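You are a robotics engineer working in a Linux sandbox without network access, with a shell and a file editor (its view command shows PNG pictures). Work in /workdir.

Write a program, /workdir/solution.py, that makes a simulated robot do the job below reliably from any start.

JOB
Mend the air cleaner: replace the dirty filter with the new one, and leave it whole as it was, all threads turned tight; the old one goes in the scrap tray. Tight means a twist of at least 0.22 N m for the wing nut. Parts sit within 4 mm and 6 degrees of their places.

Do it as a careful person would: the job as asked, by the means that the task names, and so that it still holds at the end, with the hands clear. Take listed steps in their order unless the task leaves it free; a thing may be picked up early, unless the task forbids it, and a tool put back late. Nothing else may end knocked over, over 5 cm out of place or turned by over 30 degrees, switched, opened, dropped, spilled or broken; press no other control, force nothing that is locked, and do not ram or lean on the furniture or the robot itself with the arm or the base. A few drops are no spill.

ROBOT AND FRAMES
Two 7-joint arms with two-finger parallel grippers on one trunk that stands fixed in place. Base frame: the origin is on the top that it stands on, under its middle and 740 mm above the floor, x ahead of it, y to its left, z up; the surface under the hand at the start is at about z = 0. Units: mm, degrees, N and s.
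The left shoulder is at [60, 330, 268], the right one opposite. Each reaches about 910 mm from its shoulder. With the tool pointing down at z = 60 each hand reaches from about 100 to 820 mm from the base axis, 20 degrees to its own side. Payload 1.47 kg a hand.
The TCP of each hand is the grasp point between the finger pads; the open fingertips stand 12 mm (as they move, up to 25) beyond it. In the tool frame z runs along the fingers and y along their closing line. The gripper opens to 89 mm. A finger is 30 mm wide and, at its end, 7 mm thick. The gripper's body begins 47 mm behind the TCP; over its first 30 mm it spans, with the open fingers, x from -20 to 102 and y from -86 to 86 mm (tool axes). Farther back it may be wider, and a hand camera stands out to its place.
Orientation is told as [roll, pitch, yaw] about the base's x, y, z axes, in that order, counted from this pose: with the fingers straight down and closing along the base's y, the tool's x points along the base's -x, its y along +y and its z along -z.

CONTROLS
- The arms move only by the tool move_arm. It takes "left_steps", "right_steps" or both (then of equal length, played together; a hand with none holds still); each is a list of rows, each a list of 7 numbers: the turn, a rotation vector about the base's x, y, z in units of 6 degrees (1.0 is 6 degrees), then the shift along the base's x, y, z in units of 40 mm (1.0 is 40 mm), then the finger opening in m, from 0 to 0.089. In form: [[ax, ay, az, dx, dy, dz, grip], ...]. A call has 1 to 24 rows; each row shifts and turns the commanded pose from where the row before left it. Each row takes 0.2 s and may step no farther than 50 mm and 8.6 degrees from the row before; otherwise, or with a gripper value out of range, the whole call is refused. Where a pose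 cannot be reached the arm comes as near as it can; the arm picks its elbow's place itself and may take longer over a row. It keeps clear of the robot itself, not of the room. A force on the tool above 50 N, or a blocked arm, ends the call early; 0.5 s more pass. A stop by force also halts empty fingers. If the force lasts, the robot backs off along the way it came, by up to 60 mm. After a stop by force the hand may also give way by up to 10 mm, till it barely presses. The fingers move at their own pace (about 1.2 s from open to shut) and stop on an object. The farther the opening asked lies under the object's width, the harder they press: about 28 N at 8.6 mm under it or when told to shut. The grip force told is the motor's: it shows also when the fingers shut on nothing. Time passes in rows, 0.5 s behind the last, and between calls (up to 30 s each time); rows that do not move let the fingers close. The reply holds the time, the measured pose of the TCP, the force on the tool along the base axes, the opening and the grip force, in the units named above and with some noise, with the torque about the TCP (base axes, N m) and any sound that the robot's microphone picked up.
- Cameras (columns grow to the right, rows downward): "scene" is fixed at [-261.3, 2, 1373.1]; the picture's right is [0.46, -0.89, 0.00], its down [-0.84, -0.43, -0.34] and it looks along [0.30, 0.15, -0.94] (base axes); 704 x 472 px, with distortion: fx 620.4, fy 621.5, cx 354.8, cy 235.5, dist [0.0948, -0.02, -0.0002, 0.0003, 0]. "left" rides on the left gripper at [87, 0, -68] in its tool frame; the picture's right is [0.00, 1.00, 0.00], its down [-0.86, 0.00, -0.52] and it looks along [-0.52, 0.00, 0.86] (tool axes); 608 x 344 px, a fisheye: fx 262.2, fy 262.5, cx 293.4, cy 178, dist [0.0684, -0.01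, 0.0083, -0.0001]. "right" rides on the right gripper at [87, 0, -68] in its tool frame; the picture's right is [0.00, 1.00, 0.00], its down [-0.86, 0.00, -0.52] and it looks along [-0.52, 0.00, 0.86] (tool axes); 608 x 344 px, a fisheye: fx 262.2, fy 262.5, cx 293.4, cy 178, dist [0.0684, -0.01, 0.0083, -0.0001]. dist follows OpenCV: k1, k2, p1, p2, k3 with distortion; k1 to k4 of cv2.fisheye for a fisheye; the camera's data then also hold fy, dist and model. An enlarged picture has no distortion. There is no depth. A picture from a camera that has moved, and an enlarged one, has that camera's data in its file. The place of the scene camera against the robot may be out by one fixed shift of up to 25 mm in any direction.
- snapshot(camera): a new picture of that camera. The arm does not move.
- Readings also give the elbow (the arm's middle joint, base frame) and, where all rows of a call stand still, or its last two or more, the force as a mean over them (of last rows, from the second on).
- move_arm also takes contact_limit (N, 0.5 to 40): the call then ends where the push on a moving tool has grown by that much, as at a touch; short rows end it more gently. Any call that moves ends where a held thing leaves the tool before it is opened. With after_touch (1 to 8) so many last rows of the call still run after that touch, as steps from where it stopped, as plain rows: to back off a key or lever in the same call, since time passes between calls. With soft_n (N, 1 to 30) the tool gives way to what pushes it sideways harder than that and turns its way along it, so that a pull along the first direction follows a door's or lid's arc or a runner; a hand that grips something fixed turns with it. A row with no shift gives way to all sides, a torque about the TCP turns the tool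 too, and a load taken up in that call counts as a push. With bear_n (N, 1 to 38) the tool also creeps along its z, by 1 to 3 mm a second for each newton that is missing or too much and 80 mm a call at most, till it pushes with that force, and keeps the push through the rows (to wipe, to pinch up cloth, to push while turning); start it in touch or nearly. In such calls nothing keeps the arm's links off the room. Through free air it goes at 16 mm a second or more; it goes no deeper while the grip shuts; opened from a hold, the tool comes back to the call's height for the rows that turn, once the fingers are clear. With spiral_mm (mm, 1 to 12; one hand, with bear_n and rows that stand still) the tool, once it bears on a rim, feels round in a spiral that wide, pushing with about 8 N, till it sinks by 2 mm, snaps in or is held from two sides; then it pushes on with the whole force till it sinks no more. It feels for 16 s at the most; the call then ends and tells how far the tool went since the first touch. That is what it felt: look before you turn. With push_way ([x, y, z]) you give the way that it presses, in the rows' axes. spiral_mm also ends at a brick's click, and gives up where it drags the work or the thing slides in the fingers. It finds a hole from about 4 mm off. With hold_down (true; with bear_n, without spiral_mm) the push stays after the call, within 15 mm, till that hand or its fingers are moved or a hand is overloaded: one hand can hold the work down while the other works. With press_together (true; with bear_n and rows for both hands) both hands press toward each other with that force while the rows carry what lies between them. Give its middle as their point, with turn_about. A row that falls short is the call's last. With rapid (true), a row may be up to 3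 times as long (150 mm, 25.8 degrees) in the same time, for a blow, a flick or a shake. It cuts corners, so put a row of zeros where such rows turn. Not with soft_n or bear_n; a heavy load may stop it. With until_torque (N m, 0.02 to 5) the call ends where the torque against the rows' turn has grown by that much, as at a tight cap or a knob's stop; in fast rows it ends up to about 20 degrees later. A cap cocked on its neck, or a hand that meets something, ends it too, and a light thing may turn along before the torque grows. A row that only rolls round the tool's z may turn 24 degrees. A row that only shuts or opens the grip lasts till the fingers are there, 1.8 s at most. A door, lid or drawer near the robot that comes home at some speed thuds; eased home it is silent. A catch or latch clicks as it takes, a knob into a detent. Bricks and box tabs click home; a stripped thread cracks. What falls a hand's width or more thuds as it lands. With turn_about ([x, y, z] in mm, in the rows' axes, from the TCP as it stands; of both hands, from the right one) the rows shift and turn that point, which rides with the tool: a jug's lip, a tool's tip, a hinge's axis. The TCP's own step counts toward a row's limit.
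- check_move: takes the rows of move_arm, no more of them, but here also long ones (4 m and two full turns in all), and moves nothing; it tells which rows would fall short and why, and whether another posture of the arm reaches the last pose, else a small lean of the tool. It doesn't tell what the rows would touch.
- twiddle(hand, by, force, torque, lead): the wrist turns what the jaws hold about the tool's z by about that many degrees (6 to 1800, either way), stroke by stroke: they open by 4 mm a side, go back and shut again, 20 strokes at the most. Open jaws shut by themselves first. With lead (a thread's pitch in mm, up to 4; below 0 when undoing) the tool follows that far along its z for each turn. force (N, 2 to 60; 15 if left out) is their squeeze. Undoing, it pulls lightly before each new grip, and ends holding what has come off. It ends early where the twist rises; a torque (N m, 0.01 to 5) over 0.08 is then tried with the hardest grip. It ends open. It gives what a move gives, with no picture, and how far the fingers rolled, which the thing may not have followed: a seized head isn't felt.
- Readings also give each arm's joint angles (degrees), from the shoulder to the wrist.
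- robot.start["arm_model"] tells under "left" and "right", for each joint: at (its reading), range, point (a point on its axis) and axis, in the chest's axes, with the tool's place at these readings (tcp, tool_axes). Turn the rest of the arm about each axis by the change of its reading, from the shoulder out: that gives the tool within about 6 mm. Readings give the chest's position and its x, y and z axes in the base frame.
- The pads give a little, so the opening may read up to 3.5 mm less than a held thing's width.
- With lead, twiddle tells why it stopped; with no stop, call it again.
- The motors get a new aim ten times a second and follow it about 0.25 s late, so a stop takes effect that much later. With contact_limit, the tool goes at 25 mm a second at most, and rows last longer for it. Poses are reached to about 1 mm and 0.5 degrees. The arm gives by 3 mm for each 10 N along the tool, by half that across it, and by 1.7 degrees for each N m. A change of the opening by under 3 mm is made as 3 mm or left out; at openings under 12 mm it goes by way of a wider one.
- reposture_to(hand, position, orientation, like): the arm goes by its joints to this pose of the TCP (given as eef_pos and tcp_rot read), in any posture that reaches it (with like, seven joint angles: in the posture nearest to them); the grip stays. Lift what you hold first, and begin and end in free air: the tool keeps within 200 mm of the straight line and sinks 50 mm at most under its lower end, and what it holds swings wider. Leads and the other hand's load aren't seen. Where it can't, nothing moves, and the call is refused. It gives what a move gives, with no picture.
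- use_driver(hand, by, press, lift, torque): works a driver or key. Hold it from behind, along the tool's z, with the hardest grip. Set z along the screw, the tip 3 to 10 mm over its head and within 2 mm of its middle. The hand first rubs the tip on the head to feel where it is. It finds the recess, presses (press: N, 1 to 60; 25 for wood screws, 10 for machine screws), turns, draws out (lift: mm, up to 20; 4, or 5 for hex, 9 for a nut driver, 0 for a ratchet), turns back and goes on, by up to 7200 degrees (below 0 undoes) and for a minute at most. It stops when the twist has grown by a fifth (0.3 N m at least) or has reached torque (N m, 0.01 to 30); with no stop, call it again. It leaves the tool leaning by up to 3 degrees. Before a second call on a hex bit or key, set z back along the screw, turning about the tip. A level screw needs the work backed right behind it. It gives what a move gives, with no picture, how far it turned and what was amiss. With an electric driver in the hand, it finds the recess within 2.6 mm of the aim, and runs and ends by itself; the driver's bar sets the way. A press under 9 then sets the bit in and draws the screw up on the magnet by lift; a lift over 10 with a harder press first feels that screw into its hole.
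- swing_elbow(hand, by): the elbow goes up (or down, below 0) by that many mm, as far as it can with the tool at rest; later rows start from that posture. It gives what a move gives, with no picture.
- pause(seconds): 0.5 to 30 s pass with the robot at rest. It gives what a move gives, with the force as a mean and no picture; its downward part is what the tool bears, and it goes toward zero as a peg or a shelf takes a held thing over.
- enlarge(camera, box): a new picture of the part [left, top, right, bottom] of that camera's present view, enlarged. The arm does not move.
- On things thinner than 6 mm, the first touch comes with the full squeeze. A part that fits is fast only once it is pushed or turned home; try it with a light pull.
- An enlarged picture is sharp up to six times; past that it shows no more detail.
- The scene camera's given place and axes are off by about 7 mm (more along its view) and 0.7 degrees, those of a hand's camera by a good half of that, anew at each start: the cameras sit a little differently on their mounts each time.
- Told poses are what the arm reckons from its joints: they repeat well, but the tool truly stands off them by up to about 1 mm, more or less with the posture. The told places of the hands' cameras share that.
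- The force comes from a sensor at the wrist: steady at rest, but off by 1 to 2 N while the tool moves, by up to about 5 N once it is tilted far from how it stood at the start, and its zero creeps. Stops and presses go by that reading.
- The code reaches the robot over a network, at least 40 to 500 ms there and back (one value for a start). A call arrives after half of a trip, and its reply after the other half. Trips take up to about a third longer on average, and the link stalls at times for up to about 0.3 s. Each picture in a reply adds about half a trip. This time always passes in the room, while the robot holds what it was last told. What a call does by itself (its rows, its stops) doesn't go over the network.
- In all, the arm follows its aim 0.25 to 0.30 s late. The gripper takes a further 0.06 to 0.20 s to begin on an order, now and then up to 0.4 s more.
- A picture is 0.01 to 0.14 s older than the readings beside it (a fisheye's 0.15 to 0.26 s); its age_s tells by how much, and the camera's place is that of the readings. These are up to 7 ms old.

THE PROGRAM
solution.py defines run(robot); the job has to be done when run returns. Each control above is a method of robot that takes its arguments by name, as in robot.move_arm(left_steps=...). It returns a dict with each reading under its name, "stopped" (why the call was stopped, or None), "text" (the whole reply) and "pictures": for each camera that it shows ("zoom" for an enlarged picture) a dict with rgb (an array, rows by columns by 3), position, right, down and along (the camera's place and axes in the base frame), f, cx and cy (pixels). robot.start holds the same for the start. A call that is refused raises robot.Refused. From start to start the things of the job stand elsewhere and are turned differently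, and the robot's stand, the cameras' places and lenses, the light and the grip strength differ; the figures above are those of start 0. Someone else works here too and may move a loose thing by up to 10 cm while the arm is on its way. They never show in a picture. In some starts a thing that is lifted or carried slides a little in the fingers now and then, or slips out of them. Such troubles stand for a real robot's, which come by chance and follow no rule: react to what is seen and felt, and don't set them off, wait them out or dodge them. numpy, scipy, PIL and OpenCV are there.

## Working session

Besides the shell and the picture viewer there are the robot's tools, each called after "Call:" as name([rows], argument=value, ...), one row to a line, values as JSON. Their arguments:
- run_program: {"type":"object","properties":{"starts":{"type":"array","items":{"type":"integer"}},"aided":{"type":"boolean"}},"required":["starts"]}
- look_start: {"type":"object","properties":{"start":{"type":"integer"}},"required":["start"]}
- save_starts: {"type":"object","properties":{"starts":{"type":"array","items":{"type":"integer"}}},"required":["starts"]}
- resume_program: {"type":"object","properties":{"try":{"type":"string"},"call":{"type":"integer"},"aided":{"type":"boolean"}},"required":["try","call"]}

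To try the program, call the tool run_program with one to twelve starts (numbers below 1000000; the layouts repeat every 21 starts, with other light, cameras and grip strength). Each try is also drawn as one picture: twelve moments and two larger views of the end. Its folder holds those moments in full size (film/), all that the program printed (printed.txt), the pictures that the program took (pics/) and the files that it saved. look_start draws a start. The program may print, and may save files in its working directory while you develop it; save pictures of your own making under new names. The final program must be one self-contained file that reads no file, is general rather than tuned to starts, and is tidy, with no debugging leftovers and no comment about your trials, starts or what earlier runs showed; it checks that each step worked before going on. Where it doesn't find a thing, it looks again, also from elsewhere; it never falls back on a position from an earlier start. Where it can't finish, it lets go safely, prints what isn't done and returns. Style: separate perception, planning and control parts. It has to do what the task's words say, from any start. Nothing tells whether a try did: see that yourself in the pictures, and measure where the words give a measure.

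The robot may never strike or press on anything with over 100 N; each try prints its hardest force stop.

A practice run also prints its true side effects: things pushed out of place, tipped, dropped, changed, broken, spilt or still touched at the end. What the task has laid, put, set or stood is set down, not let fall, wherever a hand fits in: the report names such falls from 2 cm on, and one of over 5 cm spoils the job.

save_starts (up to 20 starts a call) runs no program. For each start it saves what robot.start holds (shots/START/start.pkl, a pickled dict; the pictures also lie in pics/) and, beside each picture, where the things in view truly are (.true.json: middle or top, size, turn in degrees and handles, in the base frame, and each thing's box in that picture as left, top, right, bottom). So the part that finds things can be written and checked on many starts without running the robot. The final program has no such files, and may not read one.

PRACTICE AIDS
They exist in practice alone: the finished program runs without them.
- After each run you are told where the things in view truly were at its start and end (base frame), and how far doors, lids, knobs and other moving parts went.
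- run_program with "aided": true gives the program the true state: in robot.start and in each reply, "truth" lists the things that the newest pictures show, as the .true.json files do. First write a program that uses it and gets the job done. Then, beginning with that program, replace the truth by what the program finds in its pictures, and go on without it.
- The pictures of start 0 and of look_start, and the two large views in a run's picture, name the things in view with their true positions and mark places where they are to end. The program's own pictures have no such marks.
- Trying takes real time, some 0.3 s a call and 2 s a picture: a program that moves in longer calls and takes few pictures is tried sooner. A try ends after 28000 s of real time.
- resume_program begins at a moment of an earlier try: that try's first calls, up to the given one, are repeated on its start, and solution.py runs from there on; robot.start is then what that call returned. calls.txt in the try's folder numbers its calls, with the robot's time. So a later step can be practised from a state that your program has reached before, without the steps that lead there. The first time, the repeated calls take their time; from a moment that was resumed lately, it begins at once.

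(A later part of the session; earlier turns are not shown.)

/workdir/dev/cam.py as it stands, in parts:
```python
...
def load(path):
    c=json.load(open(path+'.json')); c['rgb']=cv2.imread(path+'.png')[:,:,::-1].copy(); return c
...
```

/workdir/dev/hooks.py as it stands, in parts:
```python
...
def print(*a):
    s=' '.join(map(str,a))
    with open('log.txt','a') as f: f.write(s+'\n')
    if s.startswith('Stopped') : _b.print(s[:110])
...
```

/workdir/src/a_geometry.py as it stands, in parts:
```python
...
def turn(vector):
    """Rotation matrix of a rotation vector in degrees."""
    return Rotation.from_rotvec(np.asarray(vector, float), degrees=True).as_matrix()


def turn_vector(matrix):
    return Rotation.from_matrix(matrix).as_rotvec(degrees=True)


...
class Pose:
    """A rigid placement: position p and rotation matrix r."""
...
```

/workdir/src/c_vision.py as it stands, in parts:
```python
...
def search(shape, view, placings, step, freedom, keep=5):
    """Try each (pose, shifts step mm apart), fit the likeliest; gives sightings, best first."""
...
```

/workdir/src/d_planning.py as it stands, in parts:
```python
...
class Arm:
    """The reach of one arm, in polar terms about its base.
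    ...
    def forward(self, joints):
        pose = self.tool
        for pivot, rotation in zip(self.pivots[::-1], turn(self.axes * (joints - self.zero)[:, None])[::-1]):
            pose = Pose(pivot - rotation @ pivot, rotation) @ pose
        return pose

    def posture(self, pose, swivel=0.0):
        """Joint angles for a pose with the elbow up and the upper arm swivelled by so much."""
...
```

```bash
cd /workdir; grep -v aim-pose runs/025_start13/log.txt | sed -n '/^LANDED (\[286/,/RECOVERED/p' | cut -c1-240 | head -110
```

```text
LANDED ([286.0, 43.0, 7.0], 90, 163.0, [0.0, 14.0])
   @194 sweep wing nut: [281.   30.8   7.1] tilt 94.3 yaw 163 q 0.89 / [309.8  -7.3  47.8] tilt 86.7 yaw -34 q 0.43 (9.0s)  TRUE [286.0, 43.0, 7.0] z[0.0, 14.0] tilt 90 yaw 163.0
      #195 r 14  p[286.9, 54.5, 71.1] r[0.2, 0.1, -106.4] F[-0.8, 0.6, 0.4] T0.0 g0.0 q[38, 11, 21, 133, -7, 37, -9] 
      #196 r 1  p[287.1, 53.6, 71.0] r[0.2, 0.2, -106.3] F[-0.6, 0.3, -0.1] T-0.01 g58.4 q[38, 11, 21, 133, -7, 36, -9] 
   @198 examine wing nut: [282.1  30.7   5.8] tilt 89.4 yaw -17 q 0.79 (0.4s)  TRUE [286.0, 43.0, 7.0] z[0.0, 14.0] tilt 90 yaw 163.0
      #199 r 2  p[289.9, 55.1, 47.8] r[-0.1, -0.2, -106.9] F[-0.4, 0.2, 0.2] T-0.01 g58.4 q[39, 15, 20, 133, -9, 34, -7] 
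      #200 r 10 {'contact_limit': 4} p[290.5, 55.1, 24.4] r[-0.1, -0.2, -106.9] F[-0.4, 0.2, 0.1] T-0.01 g58.4 q[40, 18, 19, 133, -12, 30, -6] 
      #201 r 1  p[290.6, 55.2, 24.7] r[0.0, -0.1, -106.9] F[-0.3, 0.4, 0.2] T-0.01 g46.0 q[40, 18, 19, 133, -12, 30, -6] 
      #202 r 7 {'contact_limit': 12} p[290.2, 54.8, 49.2] r[0.0, -0.1, -106.9] F[-0.4, 0.3, -0.4] T-0.02 g46.0 q[38, 15, 20, 133, -9, 34, -7] 
      #203 r 18  p[477.4, -128.2, 49.9] r[0.0, 70.0, -120.5] F[-0.5, 0.4, 0.0] T-0.09 g46.0 q[0, 21, 6, 147, 122, 61, -170] 
   @205 examine_held wing nut: [ 480.5 -121.9   21.7] tilt 19.5 yaw -30 q 0.77 (0.3s)  TRUE [483.0, -118.0, 31.0] z[17.0, 45.0] tilt 20 yaw 149.0
      #206 r 1  p[476.9, -125.3, 48.8] r[0.0, 70.0, -120.5] F[-0.6, 0.4, 0.1] T-0.1 g46.0 q[0, 21, 6, 147, 122, 61, -170] 
      #207 r 1  p[477.2, -125.5, 46.0] r[0.1, 70.0, -120.4] F[-0.6, 0.4, 0.2] T-0.1 g46.0 q[2, 22, 4, 146, 122, 62, -170] 
      #208 r 1  p[477.2, -125.7, 42.6] r[0.0, 70.0, -120.5] F[-0.7, 0.4, 0.2] T-0.12 g46.0 q[2, 23, 4, 146, 122, 62, -171] 
      #209 r 1  p[477.1, -125.6, 39.5] r[0.0, 70.0, -120.5] F[-0.8, 0.3, 0.1] T-0.13 g46.0 q[2, 23, 4, 146, 123, 62, -171] 
   @211 examine_held wing nut: [ 480.9 -119.2    8.6] tilt 19.5 yaw -30 q 0.75 (0.3s)  TRUE [482.0, -116.0, 21.0] z[7.0, 35.0] tilt 20 yaw 149.0
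      #212 r 1  p[476.0, -126.1, 51.7] r[0.1, 70.0, -120.4] F[-0.7, 0.4, -0.1] T-0.12 g46.0 q[2, 20, 4, 147, 122, 62, -170] 
      #213 r 1  p[476.4, -126.2, 48.7] r[0.0, 70.0, -120.5] F[-0.6, 0.4, 0.2] T-0.12 g46.0 q[2, 21, 4, 147, 122, 62, -170] 
      #214 r 1  p[476.7, -125.9, 45.4] r[0.0, 70.0, -120.5] F[-0.6, 0.4, 0.1] T-0.1 g46.0 q[2, 22, 4, 146, 122, 62, -170] 
      #215 r 1  p[476.5, -126.0, 42.6] r[0.1, 70.0, -120.4] F[-0.7, 0.3, 0.0] T-0.11 g46.0 q[2, 23, 4, 146, 122, 62, -171] 
      #216 r 11 {'contact_limit': 3.0} p[476.2, -125.7, 32.7] r[0.0, 70.0, -120.5] F[-0.7, 0.4, 0.8] T-0.11 g46.0 q[2, 25, 4, 146, 123, 63, -172] stopped in row 9 (right hand): the force on the tool changed by as much as was asked; the comm
      #217 r 1  p[476.1, -125.7, 32.6] r[0.0, 70.0, -120.5] F[-0.7, 0.3, 0.3] T-0.11 g57.6 q[2, 25, 4, 146, 123, 63, -172] 
      #218 r 3  p[459.1, -154.0, 44.6] r[0.3, 70.0, -119.9] F[-1.0, 0.7, 0.5] T-0.15 g57.6 q[-1, 20, 1, 150, 118, 65, -171] 
      #219 r 13  p[480.4, -119.6, 77.5] r[0.0, 0.1, -120.4] F[-0.2, 0.3, -0.3] T-0.01 g57.6 q[25, 13, 2, 128, 0, 39, -33] 
   @221 examine wing nut: [ 478.7 -119.8    0.3] tilt 0.0 yaw -30 q 0.78 (0.4s)  TRUE [479.0, -120.0, 12.0] z[0.0, 24.0] tilt 0 yaw 149.0
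      #222 r 2  p[478.7, -120.4, 55.6] r[-0.1, 0.0, -119.9] F[-0.1, 0.4, 0.2] T-0.02 g57.6 q[25, 16, 2, 129, -1, 36, -33] 
      #223 r 12 {'contact_limit': 4} p[479.0, -120.3, 26.4] r[-0.1, 0.0, -119.9] F[-0.6, 0.3, 0.0] T-0.01 g57.6 q[25, 20, 2, 129, -1, 31, -33] 
      #224 r 1  p[479.1, -120.3, 26.7] r[-0.1, 0.0, -119.9] F[-0.6, 0.2, 0.3] T-0.01 g45.6 q[25, 20, 2, 129, -1, 31, -33] 
      #225 r 3 {'contact_limit': 12} p[478.8, -120.3, 36.4] r[-0.1, 0.0, -119.9] F[-0.4, 0.5, 0.0] T-0.01 g45.6 q[25, 18, 2, 129, -1, 33, -33] 
      #226 r 24  p[272.3, 88.9, 67.3] r[-0.1, 0.0, -35.3] F[-0.5, 0.3, -0.1] T-0.02 g45.6 q[39, 16, 24, 128, -10, 38, -74] 
      #227 r 10  p[156.0, 171.1, 145.8] r[-0.1, 0.1, -10.0] F[-0.3, 0.4, -0.2] T0.0 g45.6 q[47, 16, 35, 115, -11, 53, -83] 
   @229 examine_held wing nut: [156.5 171.9 118.3] tilt 0.0 yaw 80 q 0.71 (0.3s)  TRUE [156.0, 171.0, 131.0] z[119.0, 143.0] tilt 0 yaw -101.0
      #230 r 1  p[155.9, 169.5, 144.7] r[-0.1, 0.1, -10.1] F[-0.3, 0.4, -0.1] T-0.01 g45.6 q[46, 15, 35, 115, -11, 53, -83] 
      #231 r 1  p[155.9, 169.5, 142.4] r[-0.1, 0.1, -10.1] F[-0.4, 0.3, -0.2] T-0.01 g45.6 q[46, 16, 35, 115, -11, 52, -83] 
      #232 r 1  p[155.9, 169.6, 139.2] r[-0.1, 0.1, -10.1] F[-0.5, 0.4, -0.1] T-0.02 g45.6 q[47, 16, 35, 116, -11, 52, -83] 
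      #233 r 1  p[156.1, 170.1, 135.7] r[-0.1, 0.1, -10.1] F[-0.5, 0.4, -0.2] T-0.01 g45.6 q[47, 16, 34, 116, -12, 52, -82] 
      #234 r 14 {'contact_limit': 3.0} p[156.0, 170.1, 129.1] r[-0.1, 0.1, -10.1] F[-0.3, 0.2, 0.5] T-0.02 g45.6 q[47, 17, 34, 116, -12, 51, -82] stopped in row 7 (right hand): the force on the tool changed by as much as was asked; the comm
      #235 r 9 {'contact_limit': 3.0} p[156.7, 170.2, 128.1] r[-0.2, 0.2, -10.1] F[1.7, 0.6, -1.5] T-0.01 g45.6 q[47, 17, 34, 116, -12, 50, -82] stopped in row 3 (right hand): the force on the tool changed by as much as was asked; the comma
      #236 r 9 {'contact_limit': 3.0} p[156.6, 170.3, 128.1] r[-0.1, 0.1, -10.1] F[0.7, 0.3, 0.2] T-0.03 g45.6 q[47, 17, 34, 116, -12, 50, -82] stopped in row 4 (right hand): the force on the tool changed by as much as was asked; the comman
      #237 r 3  p[156.6, 170.2, 128.1] r[-0.1, 0.1, -10.1] F[1.7, 2.2, -0.7] T-0.02 g45.6 q[47, 17, 34, 116, -12, 50, -82] 
      #238 r 1  p[156.3, 170.0, 130.2] r[0.0, 0.0, -10.1] F[0.4, 0.7, 0.3] T-0.01 g45.6 q[47, 17, 34, 116, -12, 51, -82] 
      #239 r 3  p[155.5, 169.9, 130.0] r[-0.1, 0.1, -10.1] F[-1.1, 1.7, 0.0] T-0.01 g45.6 q[47, 17, 34, 116, -12, 51, -82] 
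      #240 r 1  p[156.0, 170.2, 129.4] r[-0.1, 0.2, -10.1] F[-0.8, -0.2, 2.8] T0.0 g45.6 q[47, 17, 34, 116, -12, 51, -82] 
      #241 r 6 {'bear_n': 5} p[156.6, 170.2, 128.5] r[0.0, 0.1, -10.1] F[-0.2, 0.0, 3.6] T-0.01 g45.6 q[47, 17, 34, 116, -12, 50, -82] 
      #242 r 12 {'bear_n': 5} p[157.5, 170.2, 127.8] r[-0.1, 0.2, 179.2] F[-0.5, -0.6, 5.8] T0.01 g45.6 q[66, 15, 14, 116, -5, 49, 83] 
      #243 r 3  p[157.5, 170.2, 127.8] r[-0.2, 0.2, 179.2] F[-0.5, -0.4, 5.8] T0.01 g45.6 q[66, 15, 14, 116, -5, 49, 83] 
      #244 r 1  p[157.5, 170.2, 127.8] r[-0.2, 0.2, 179.2] F[1.0, 2.1, 2.3] T-0.01 g45.6 q[66, 15, 14, 116, -5, 49, 83] 
      #245 r 3  p[157.5, 170.2, 127.8] r[-0.2, 0.2, 179.2] F[1.3, 2.3, 2.3] T-0.01 g45.6 q[66, 15, 14, 116, -5, 49, 83] 
      #246 r 1  p[157.5, 170.2, 127.8] r[-0.1, 0.3, 179.2] F[2.1, 1.2, 1.2] T0.0 g45.6 q[66, 15, 14, 116, -5, 49, 83] 
      #247 r 3  p[157.5, 170.2, 127.8] r[-0.1, 0.3, 179.2] F[2.0, 1.4, 1.3] T0.01 g45.6 q[66, 15, 14, 116, -5, 49, 83] 
      #248 r 1  p[157.5, 170.3, 127.8] r[-0.1, 0.2, 179.2] F[1.3, -1.2, 1.5] T-0.02 g45.6 q[66, 15, 14, 116, -5, 49, 83] 
      #249 r 3  p[157.5, 170.3, 127.8] r[-0.1, 0.2, 179.2] F[1.3, -1.5, 1.5] T-0.02 g45.6 q[66, 15, 14, 116, -5, 49, 83] 
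      #250 r 1  p[157.5, 170.3, 127.8] r[-0.1, 0.2, 179.2] F[2.0, 1.2, -4.7] T-0.02 g45.6 q[66, 15, 14, 116, -5, 49, 83] 
      #251 r 3  p[157.5, 170.3, 127.8] r[-0.1, 0.2, 179.2] F[2.2, 0.9, -4.7] T-0.02 g45.6 q[66, 15, 14, 116, -5, 49, 83] 
      #252 r 1  p[157.5, 170.3, 127.8] r[-0.1, 0.2, 179.2] F[1.7, -1.4, -1.5] T-0.02 g45.6 q[66, 15, 14, 116, -5, 49, 83] 
      #253 r 1  p[157.1, 170.2, 128.0] r[-0.1, 0.2, 179.2] F[-0.4, 0.3, 0.1] T-0.02 g58.4 q[66, 15, 14, 116, -5, 49, 83] 
      #254 r 3  p[157.0, 169.9, 163.4] r[-0.1, 0.2, 179.2] F[-0.4, 0.5, -0.2] T-0.02 g58.4 q[66, 12, 14, 114, -4, 55, 82] 
      #255 r 3  p[157.4, 170.0, 176.3] r[0.2, -0.2, 178.7] F[-0.8, 0.4, 0.1] T-0.01 g58.4 q[65, 11, 14, 113, -3, 57, 82] 
   @257 examine wing nut: [156.5 170.1 101.3] tilt 0.0 yaw -90 q 0.76 (0.4s)  TRUE [157.0, 170.0, 113.0] z[101.0, 125.0] tilt 0 yaw 89.0
RECOVERED
```

```bash
cd /workdir; python3 dev/m.py runs/025_start20 233 246 249 238 c=2 w=600
```

```text
runs/025_start20 4
```

View /workdir/dev/v.png

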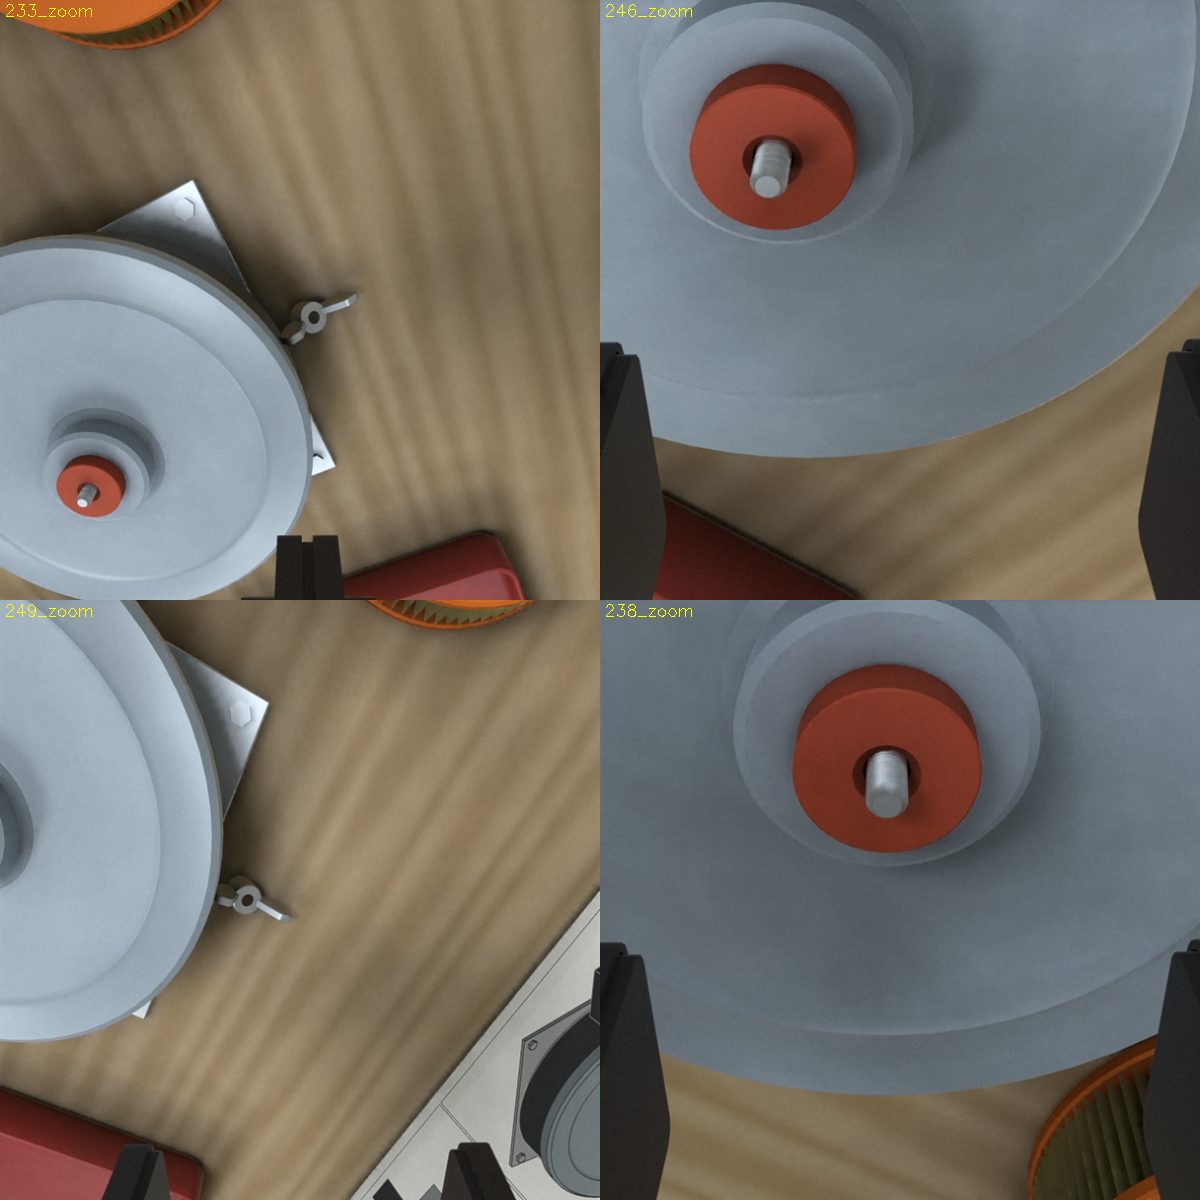

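```bash
cd /workdir; cat > dev/t9.py <<'E'
exec(open('/workdir/dev/t.py').read())
st=pickle.load(open('/workdir/shots/0/start.pkl','rb'))
arm=Arm(st,'right')
def track(poses,sw=0):
    q=arm.posture(poses[0],sw)
    for pose in poses:
        def misses(j):
            r=arm.forward(j); return np.r_[r.p-pose.p,5*turn_vector(r.r@pose.r.T),j[2]-sw]
        q=least_squares(misses,q,max_nfev=20).x
    return q
for radius in (400,500,600):
  for lean in (60,70):
    for tw in (0,20,45,70,90,110,135):
        az=15
        poses=[]
        for l in np.linspace(0,lean,15):
            d=arm.pose(az,radius,40,tw)
            poses.append(Pose(d.p,turn(l*d.r[:,1])@d.r))
        q=track(poses)
        print(radius,lean,tw,q.round(0),'cam up',poses[-1].r[2,0].round(2))
E
python3 dev/t9.py
```

```text
400 60 0 [ 15.  46.   0. 163.   0. -89.  -0.] cam up 0.87
400 60 20 [   3.    8.    0.  161.  143.   51. -172.] cam up 0.87
400 60 45 [  -8.   14.   -0.  152.  103.   56. -164.] cam up 0.87
400 60 70 [ -12.   22.   -0.  138.   73.   64. -158.] cam up 0.87
400 60 90 [ -11.   29.    0.  124.   54.   74. -156.] cam up 0.87
400 60 110 [  -7.   37.    0.  110.   40.   84. -156.] cam up 0.87
400 60 135 [  -1.   46.    0.   94.   25.   96. -161.] cam up 0.87
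400 70 0 [  15.   58.    0.  157.    0. -105.   -0.] cam up 0.94
400 70 20 [  -4.   16.   -0.  163.  141.   69. -179.] cam up 0.94
400 70 45 [ -14.   21.   -0.  150.  103.   68. -171.] cam up 0.94
400 70 70 [ -16.   29.    0.  134.   73.   74. -163.] cam up 0.94
400 70 90 [ -14.   36.   -0.  120.   56.   83. -159.] cam up 0.94
400 70 110 [ -10.   44.   -0.  104.   42.   93. -158.] cam up 0.94
400 70 135 [  -2.   54.   -0.   84.   27.  107. -161.] cam up 0.94
500 60 0 [ 15.  42.   0. 148.   0. -71.  -0.] cam up 0.87
500 60 20 [   7.   19.   -0.  142.  144.   44. -167.] cam up 0.87
500 60 45 [  -2.   24.   -0.  134.  105.   52. -156.] cam up 0.87
500 60 70 [  -6.   33.   -0.  120.   74.   64. -149.] cam up 0.87
500 60 90 [  -7.   41.   -0.  104.   56.   77. -147.] cam up 0.87
500 60 110 [  -4.   51.    0.   85.   42.   91. -147.] cam up 0.87
500 60 135 [   1.   66.    0.   55.   28.  112. -152.] cam up 0.87
500 70 0 [ 15.  53.   0. 144.   0. -86.  -0.] cam up 0.94
500 70 20 [   3.   24.    0.  145.  146.   60. -173.] cam up 0.94
500 70 45 [  -6.   29.    0.  134.  107.   64. -163.] cam up 0.94
500 70 70 [ -10.   38.    0.  117.   77.   74. -154.] cam up 0.94
500 70 90 [  -9.   47.    0.   99.   59.   86. -149.] cam up 0.94
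500 70 110 [  -7.   59.   -0.   76.   46.  101. -148.] cam up 0.94
500 70 135 [  -1.   88.    0.   22.   37.  131. -143.] cam up 0.94
600 60 0 [ 15.  46.  -0. 130.   0. -56.  -0.] cam up 0.87
600 60 20 [  10.   31.   -0.  121.  141.   36. -160.] cam up 0.87
600 60 45 [   2.   36.    0.  114.  102.   48. -146.] cam up 0.87
600 60 70 [  -3.   45.    0.   98.   72.   65. -138.] cam up 0.87
600 60 90 [  -4.   57.    0.   76.   56.   82. -135.] cam up 0.87
600 60 110 [  -3.   78.   -0.   36.   45.  106. -131.] cam up 0.87
600 60 135 [   1.   84.    1.   22.   33.  118. -142.] cam up 0.87
600 70 0 [ 15.  54.  -0. 126.   0. -71.  -0.] cam up 0.94
600 70 20 [   7.   33.   -0.  125.  146.   51. -167.] cam up 0.94
600 70 45 [  -1.   39.    0.  115.  107.   60. -154.] cam up 0.94
600 70 70 [  -6.   50.   -0.   95.   78.   74. -143.] cam up 0.94
600 70 90 [  -6.   63.    0.   70.   61.   91. -137.] cam up 0.94
600 70 110 [  -5.   89.    0.   21.   53.  115. -127.] cam up 0.94
600 70 135 [  -1.   86.    2.   22.   39.  123. -139.] cam up 0.94
```

```bash
cd /workdir; cat > dev/q.py <<'E'
import re,glob,sys,numpy as np,collections
d=collections.defaultdict(list)
for f in [f for a in sys.argv[1:] for f in glob.glob(f'/workdir/runs/{a}*/log.txt')]:
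    for l in open(f):
        m=re.search(r'@\d+ (examine\w*) ([a-z ]+): \[([^\]]*)\] tilt ([\d.]+) yaw \S+ q ([\d.]+).*TRUE \[([^\]]*)\]',l)
        if m:
            p=np.array(m[3].split(),float); t=np.array(m[6].split(','),float)
            ok=np.hypot(*(p-t)[:2])<(4 if float(m[4])<10 else 15)
            d[(m[2],m[1],ok)].append(float(m[5]))
for k in sorted(d): v=np.array(d[k]); print(k,len(v),np.percentile(v,[0,2,10,50,90,100]).round(2))
E
python3 dev/q.py 025; echo; ls runs/024_start7; python3 dev/q.py 024
```

```text
('wing nut', 'examine', np.False_) 33 [0.11 0.11 0.21 0.46 0.47 0.48]
('wing nut', 'examine', np.True_) 35 [0.67 0.68 0.69 0.75 0.82 0.83]
('wing nut', 'examine_held', np.True_) 9 [0.71 0.71 0.71 0.75 0.81 0.88]

calls.txt
film
film.png
log.txt
pics
printed.txt
solution.py
('dirty filter', 'examine', np.True_) 22 [0.77 0.77 0.78 0.8  0.83 0.85]
('dirty filter', 'examine_held', np.True_) 11 [0.64 0.65 0.69 0.77 0.83 0.84]
('lid', 'examine', np.True_) 55 [0.7  0.71 0.74 0.78 0.81 0.84]
('lid', 'examine_held', np.True_) 22 [0.69 0.69 0.71 0.74 0.79 0.8 ]
('new filter', 'examine', np.False_) 5 [0.77 0.77 0.77 0.77 0.79 0.8 ]
('new filter', 'examine', np.True_) 45 [0.71 0.72 0.73 0.78 0.84 0.84]
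('new filter', 'examine_held', np.True_) 11 [0.67 0.67 0.68 0.71 0.79 0.81]
('scrap tray', 'examine', np.True_) 22 [0.89 0.89 0.89 0.92 0.94 0.95]
('washer', 'examine', np.True_) 44 [0.67 0.68 0.68 0.74 0.78 0.81]
('washer', 'examine_held', np.True_) 22 [0.6  0.6  0.61 0.65 0.7  0.72]
('wing nut', 'examine', np.False_) 1 [0.27 0.27 0.27 0.27 0.27 0.27]
('wing nut', 'examine', np.True_) 68 [0.57 0.58 0.62 0.72 0.79 0.82]
('wing nut', 'examine_held', np.True_) 22 [0.63 0.63 0.65 0.7  0.76 0.82]
```

```bash
cd /workdir; ls runs/024_start7 runs/024_start7/pics | head -70 | tr '\n' ' '; python3 - <<'E'
import json
t=json.load(open('/workdir/shots/0/pics/000_scene.true.json'))
for x in (t['things'] if isinstance(t,dict) else t): print(x)
E
```

```text
runs/024_start7: calls.txt film film.png log.txt pics printed.txt solution.py  runs/024_start7/pics: 000_left.json 000_left.png 000_right.json 000_right.png 000_scene.json 000_scene.png 014_right.json 014_right.png 018_right.json 018_right.png 022_right.json 022_right.png 025_right.json 025_right.png 032_zoom.json 032_zoom.png 036_zoom.json 036_zoom.png 039_zoom.json 039_zoom.png 043_zoom.json 043_zoom.png 048_zoom.json 048_zoom.png 067_zoom.json 067_zoom.png 205_zoom.json 205_zoom.png 216_zoom.json 216_zoom.png 220_zoom.json 220_zoom.png 228_zoom.json 228_zoom.png 238_zoom.json 238_zoom.png 243_zoom.json 243_zoom.png 252_right.json 252_right.png 262_zoom.json 262_zoom.png 265_zoom.json 265_zoom.png 270_zoom.json 270_zoom.png 279_zoom.json 279_zoom.png 289_zoom.json 289_zoom.png 292_zoom.json 292_zoom.png 304_left.json 304_left.png 311_zoom.json 311_zoom.png 314_zoom.json 314_zoom.png 318_zoom.json 318_zoom.png {'name': 'new filter', 'centre': [114.0, 497.0, 25.0], 'size': [138.0, 138.0, 50.0], 'yaw': -4.0, 'tilt': 0, 'foot_top_z':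 [0.0, 50.0], 'box': [201, 173, 217, 224]}
{'name': 'air cleaner lid', 'centre': [157.0, 170.0, 71.0], 'size': [199.0, 199.0, 31.0], 'yaw': -90.0, 'tilt': 0, 'foot_top_z': [55.0, 86.0], 'box': [332, 195, 410, 265]}
{'name': 'sealing washer', 'centre': [157.0, 170.0, 91.0], 'size': [26.0, 26.0, 9.0], 'yaw': -90.0, 'tilt': 0, 'foot_top_z': [86.0, 95.0], 'box': [360, 225, 372, 239]}
{'name': 'wing nut', 'centre': [157.0, 170.0, 107.0], 'size': [46.0, 14.0, 24.0], 'yaw': -90.0, 'tilt': 0, 'foot_top_z': [95.0, 119.0], 'box': [356, 223, 376, 235]}
{'name': 'cleaner scrap', 'top': [217.0, -110.0, 4.0], 'size': [204.0, 204.0], 'yaw': -90.0}
{'name': 'air cleaner leaflet', 'centre': [510.0, 110.0, 133.0], 'size': [420.0, 193.0, 265.0], 'yaw': -88.0, 'tilt': 0, 'foot_top_z': [0.0, 265.0], 'box': [358, 15, 576, 201]}
{'name': 'scrap tray', 'centre': [217.0, -110.0, 20.0], 'size': [210.0, 210.0, 40.0], 'yaw': -90.0, 'tilt': 0, 'foot_top_z': [0.0, 40.0], 'box': [438, 215, 551, 336]}
```

View /workdir/runs/024_start7/film.png

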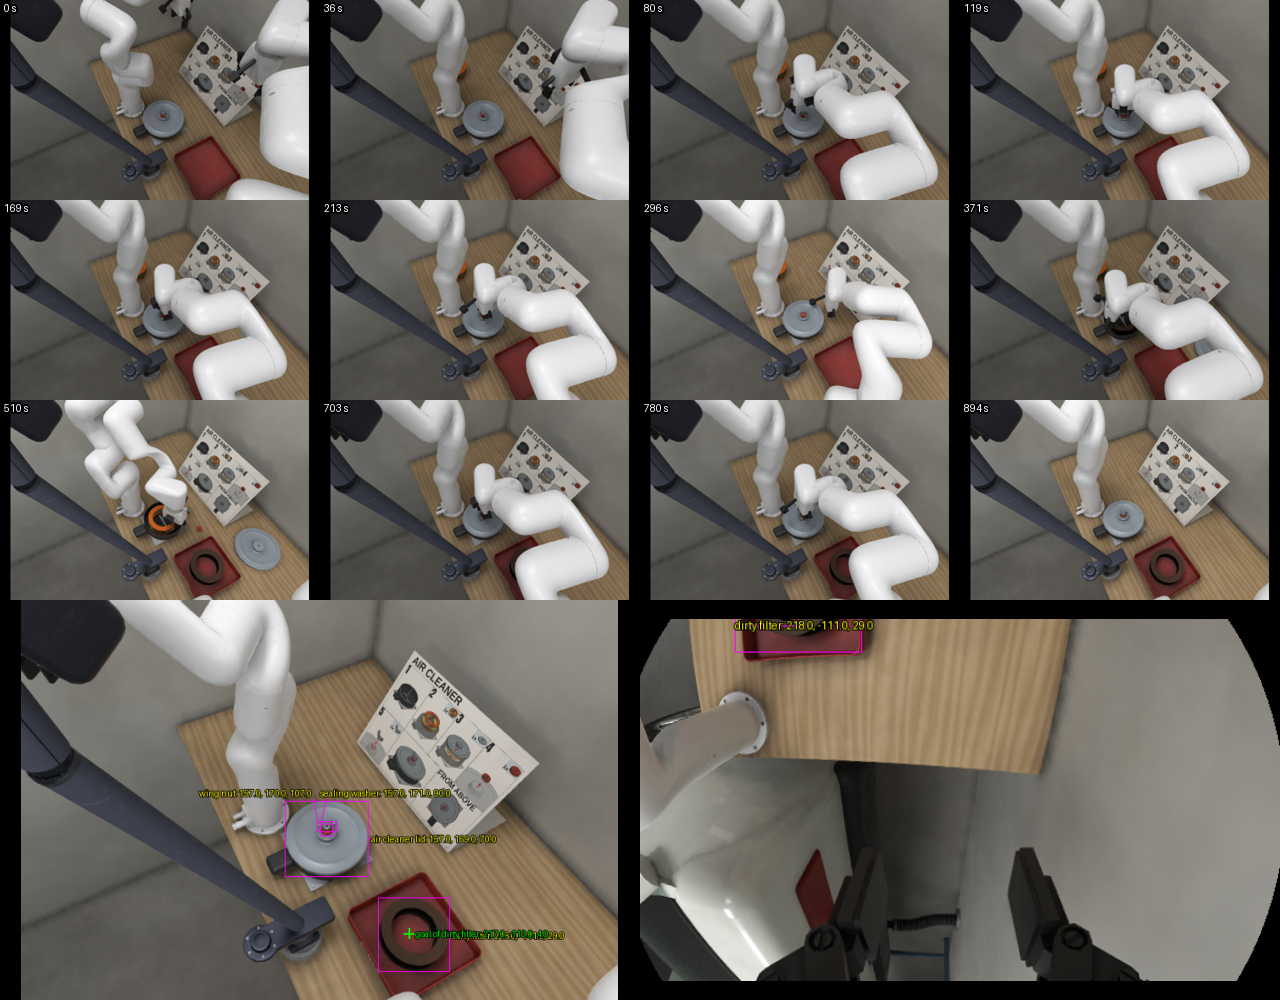

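```bash
cd /workdir; ls runs/00[3-6]*/pics | head -80 | tr '\n' ' '; python3 dev/m.py runs/024_start7 14 18 22 25 32 36 39 43 262 265 c=3 w=520
```

```text
runs/003_start0/pics: 000_left.json 000_left.png 000_right.json 000_right.png 000_scene.json 000_scene.png 003_right.json 003_right.png 004_zoom.json 004_zoom.png 009_zoom.json 009_zoom.png 012_zoom.json 012_zoom.png 015_zoom.json 015_zoom.png  runs/004_start0/pics: 000_left.json 000_left.png 000_right.json 000_right.png 000_scene.json 000_scene.png 009_right.json 009_right.png 011_zoom.json 011_zoom.png 014_zoom.json 014_zoom.png 017_zoom.json 017_zoom.png 019_zoom.json 019_zoom.png 020_scene.json 020_scene.png  runs/005_start0/pics: 000_left.json 000_left.png 000_right.json 000_right.png 000_scene.json 000_scene.png 034_scene.json 034_scene.png 042_scene.json 042_scene.png  runs/006_start0/pics: 000_left.json 000_left.png 000_right.json 000_right.png 000_scene.json 000_scene.png 037_left.json 037_left.png 072_scene.json 072_scene.png 073_left.json 073_left.png runs/024_start7 10
```

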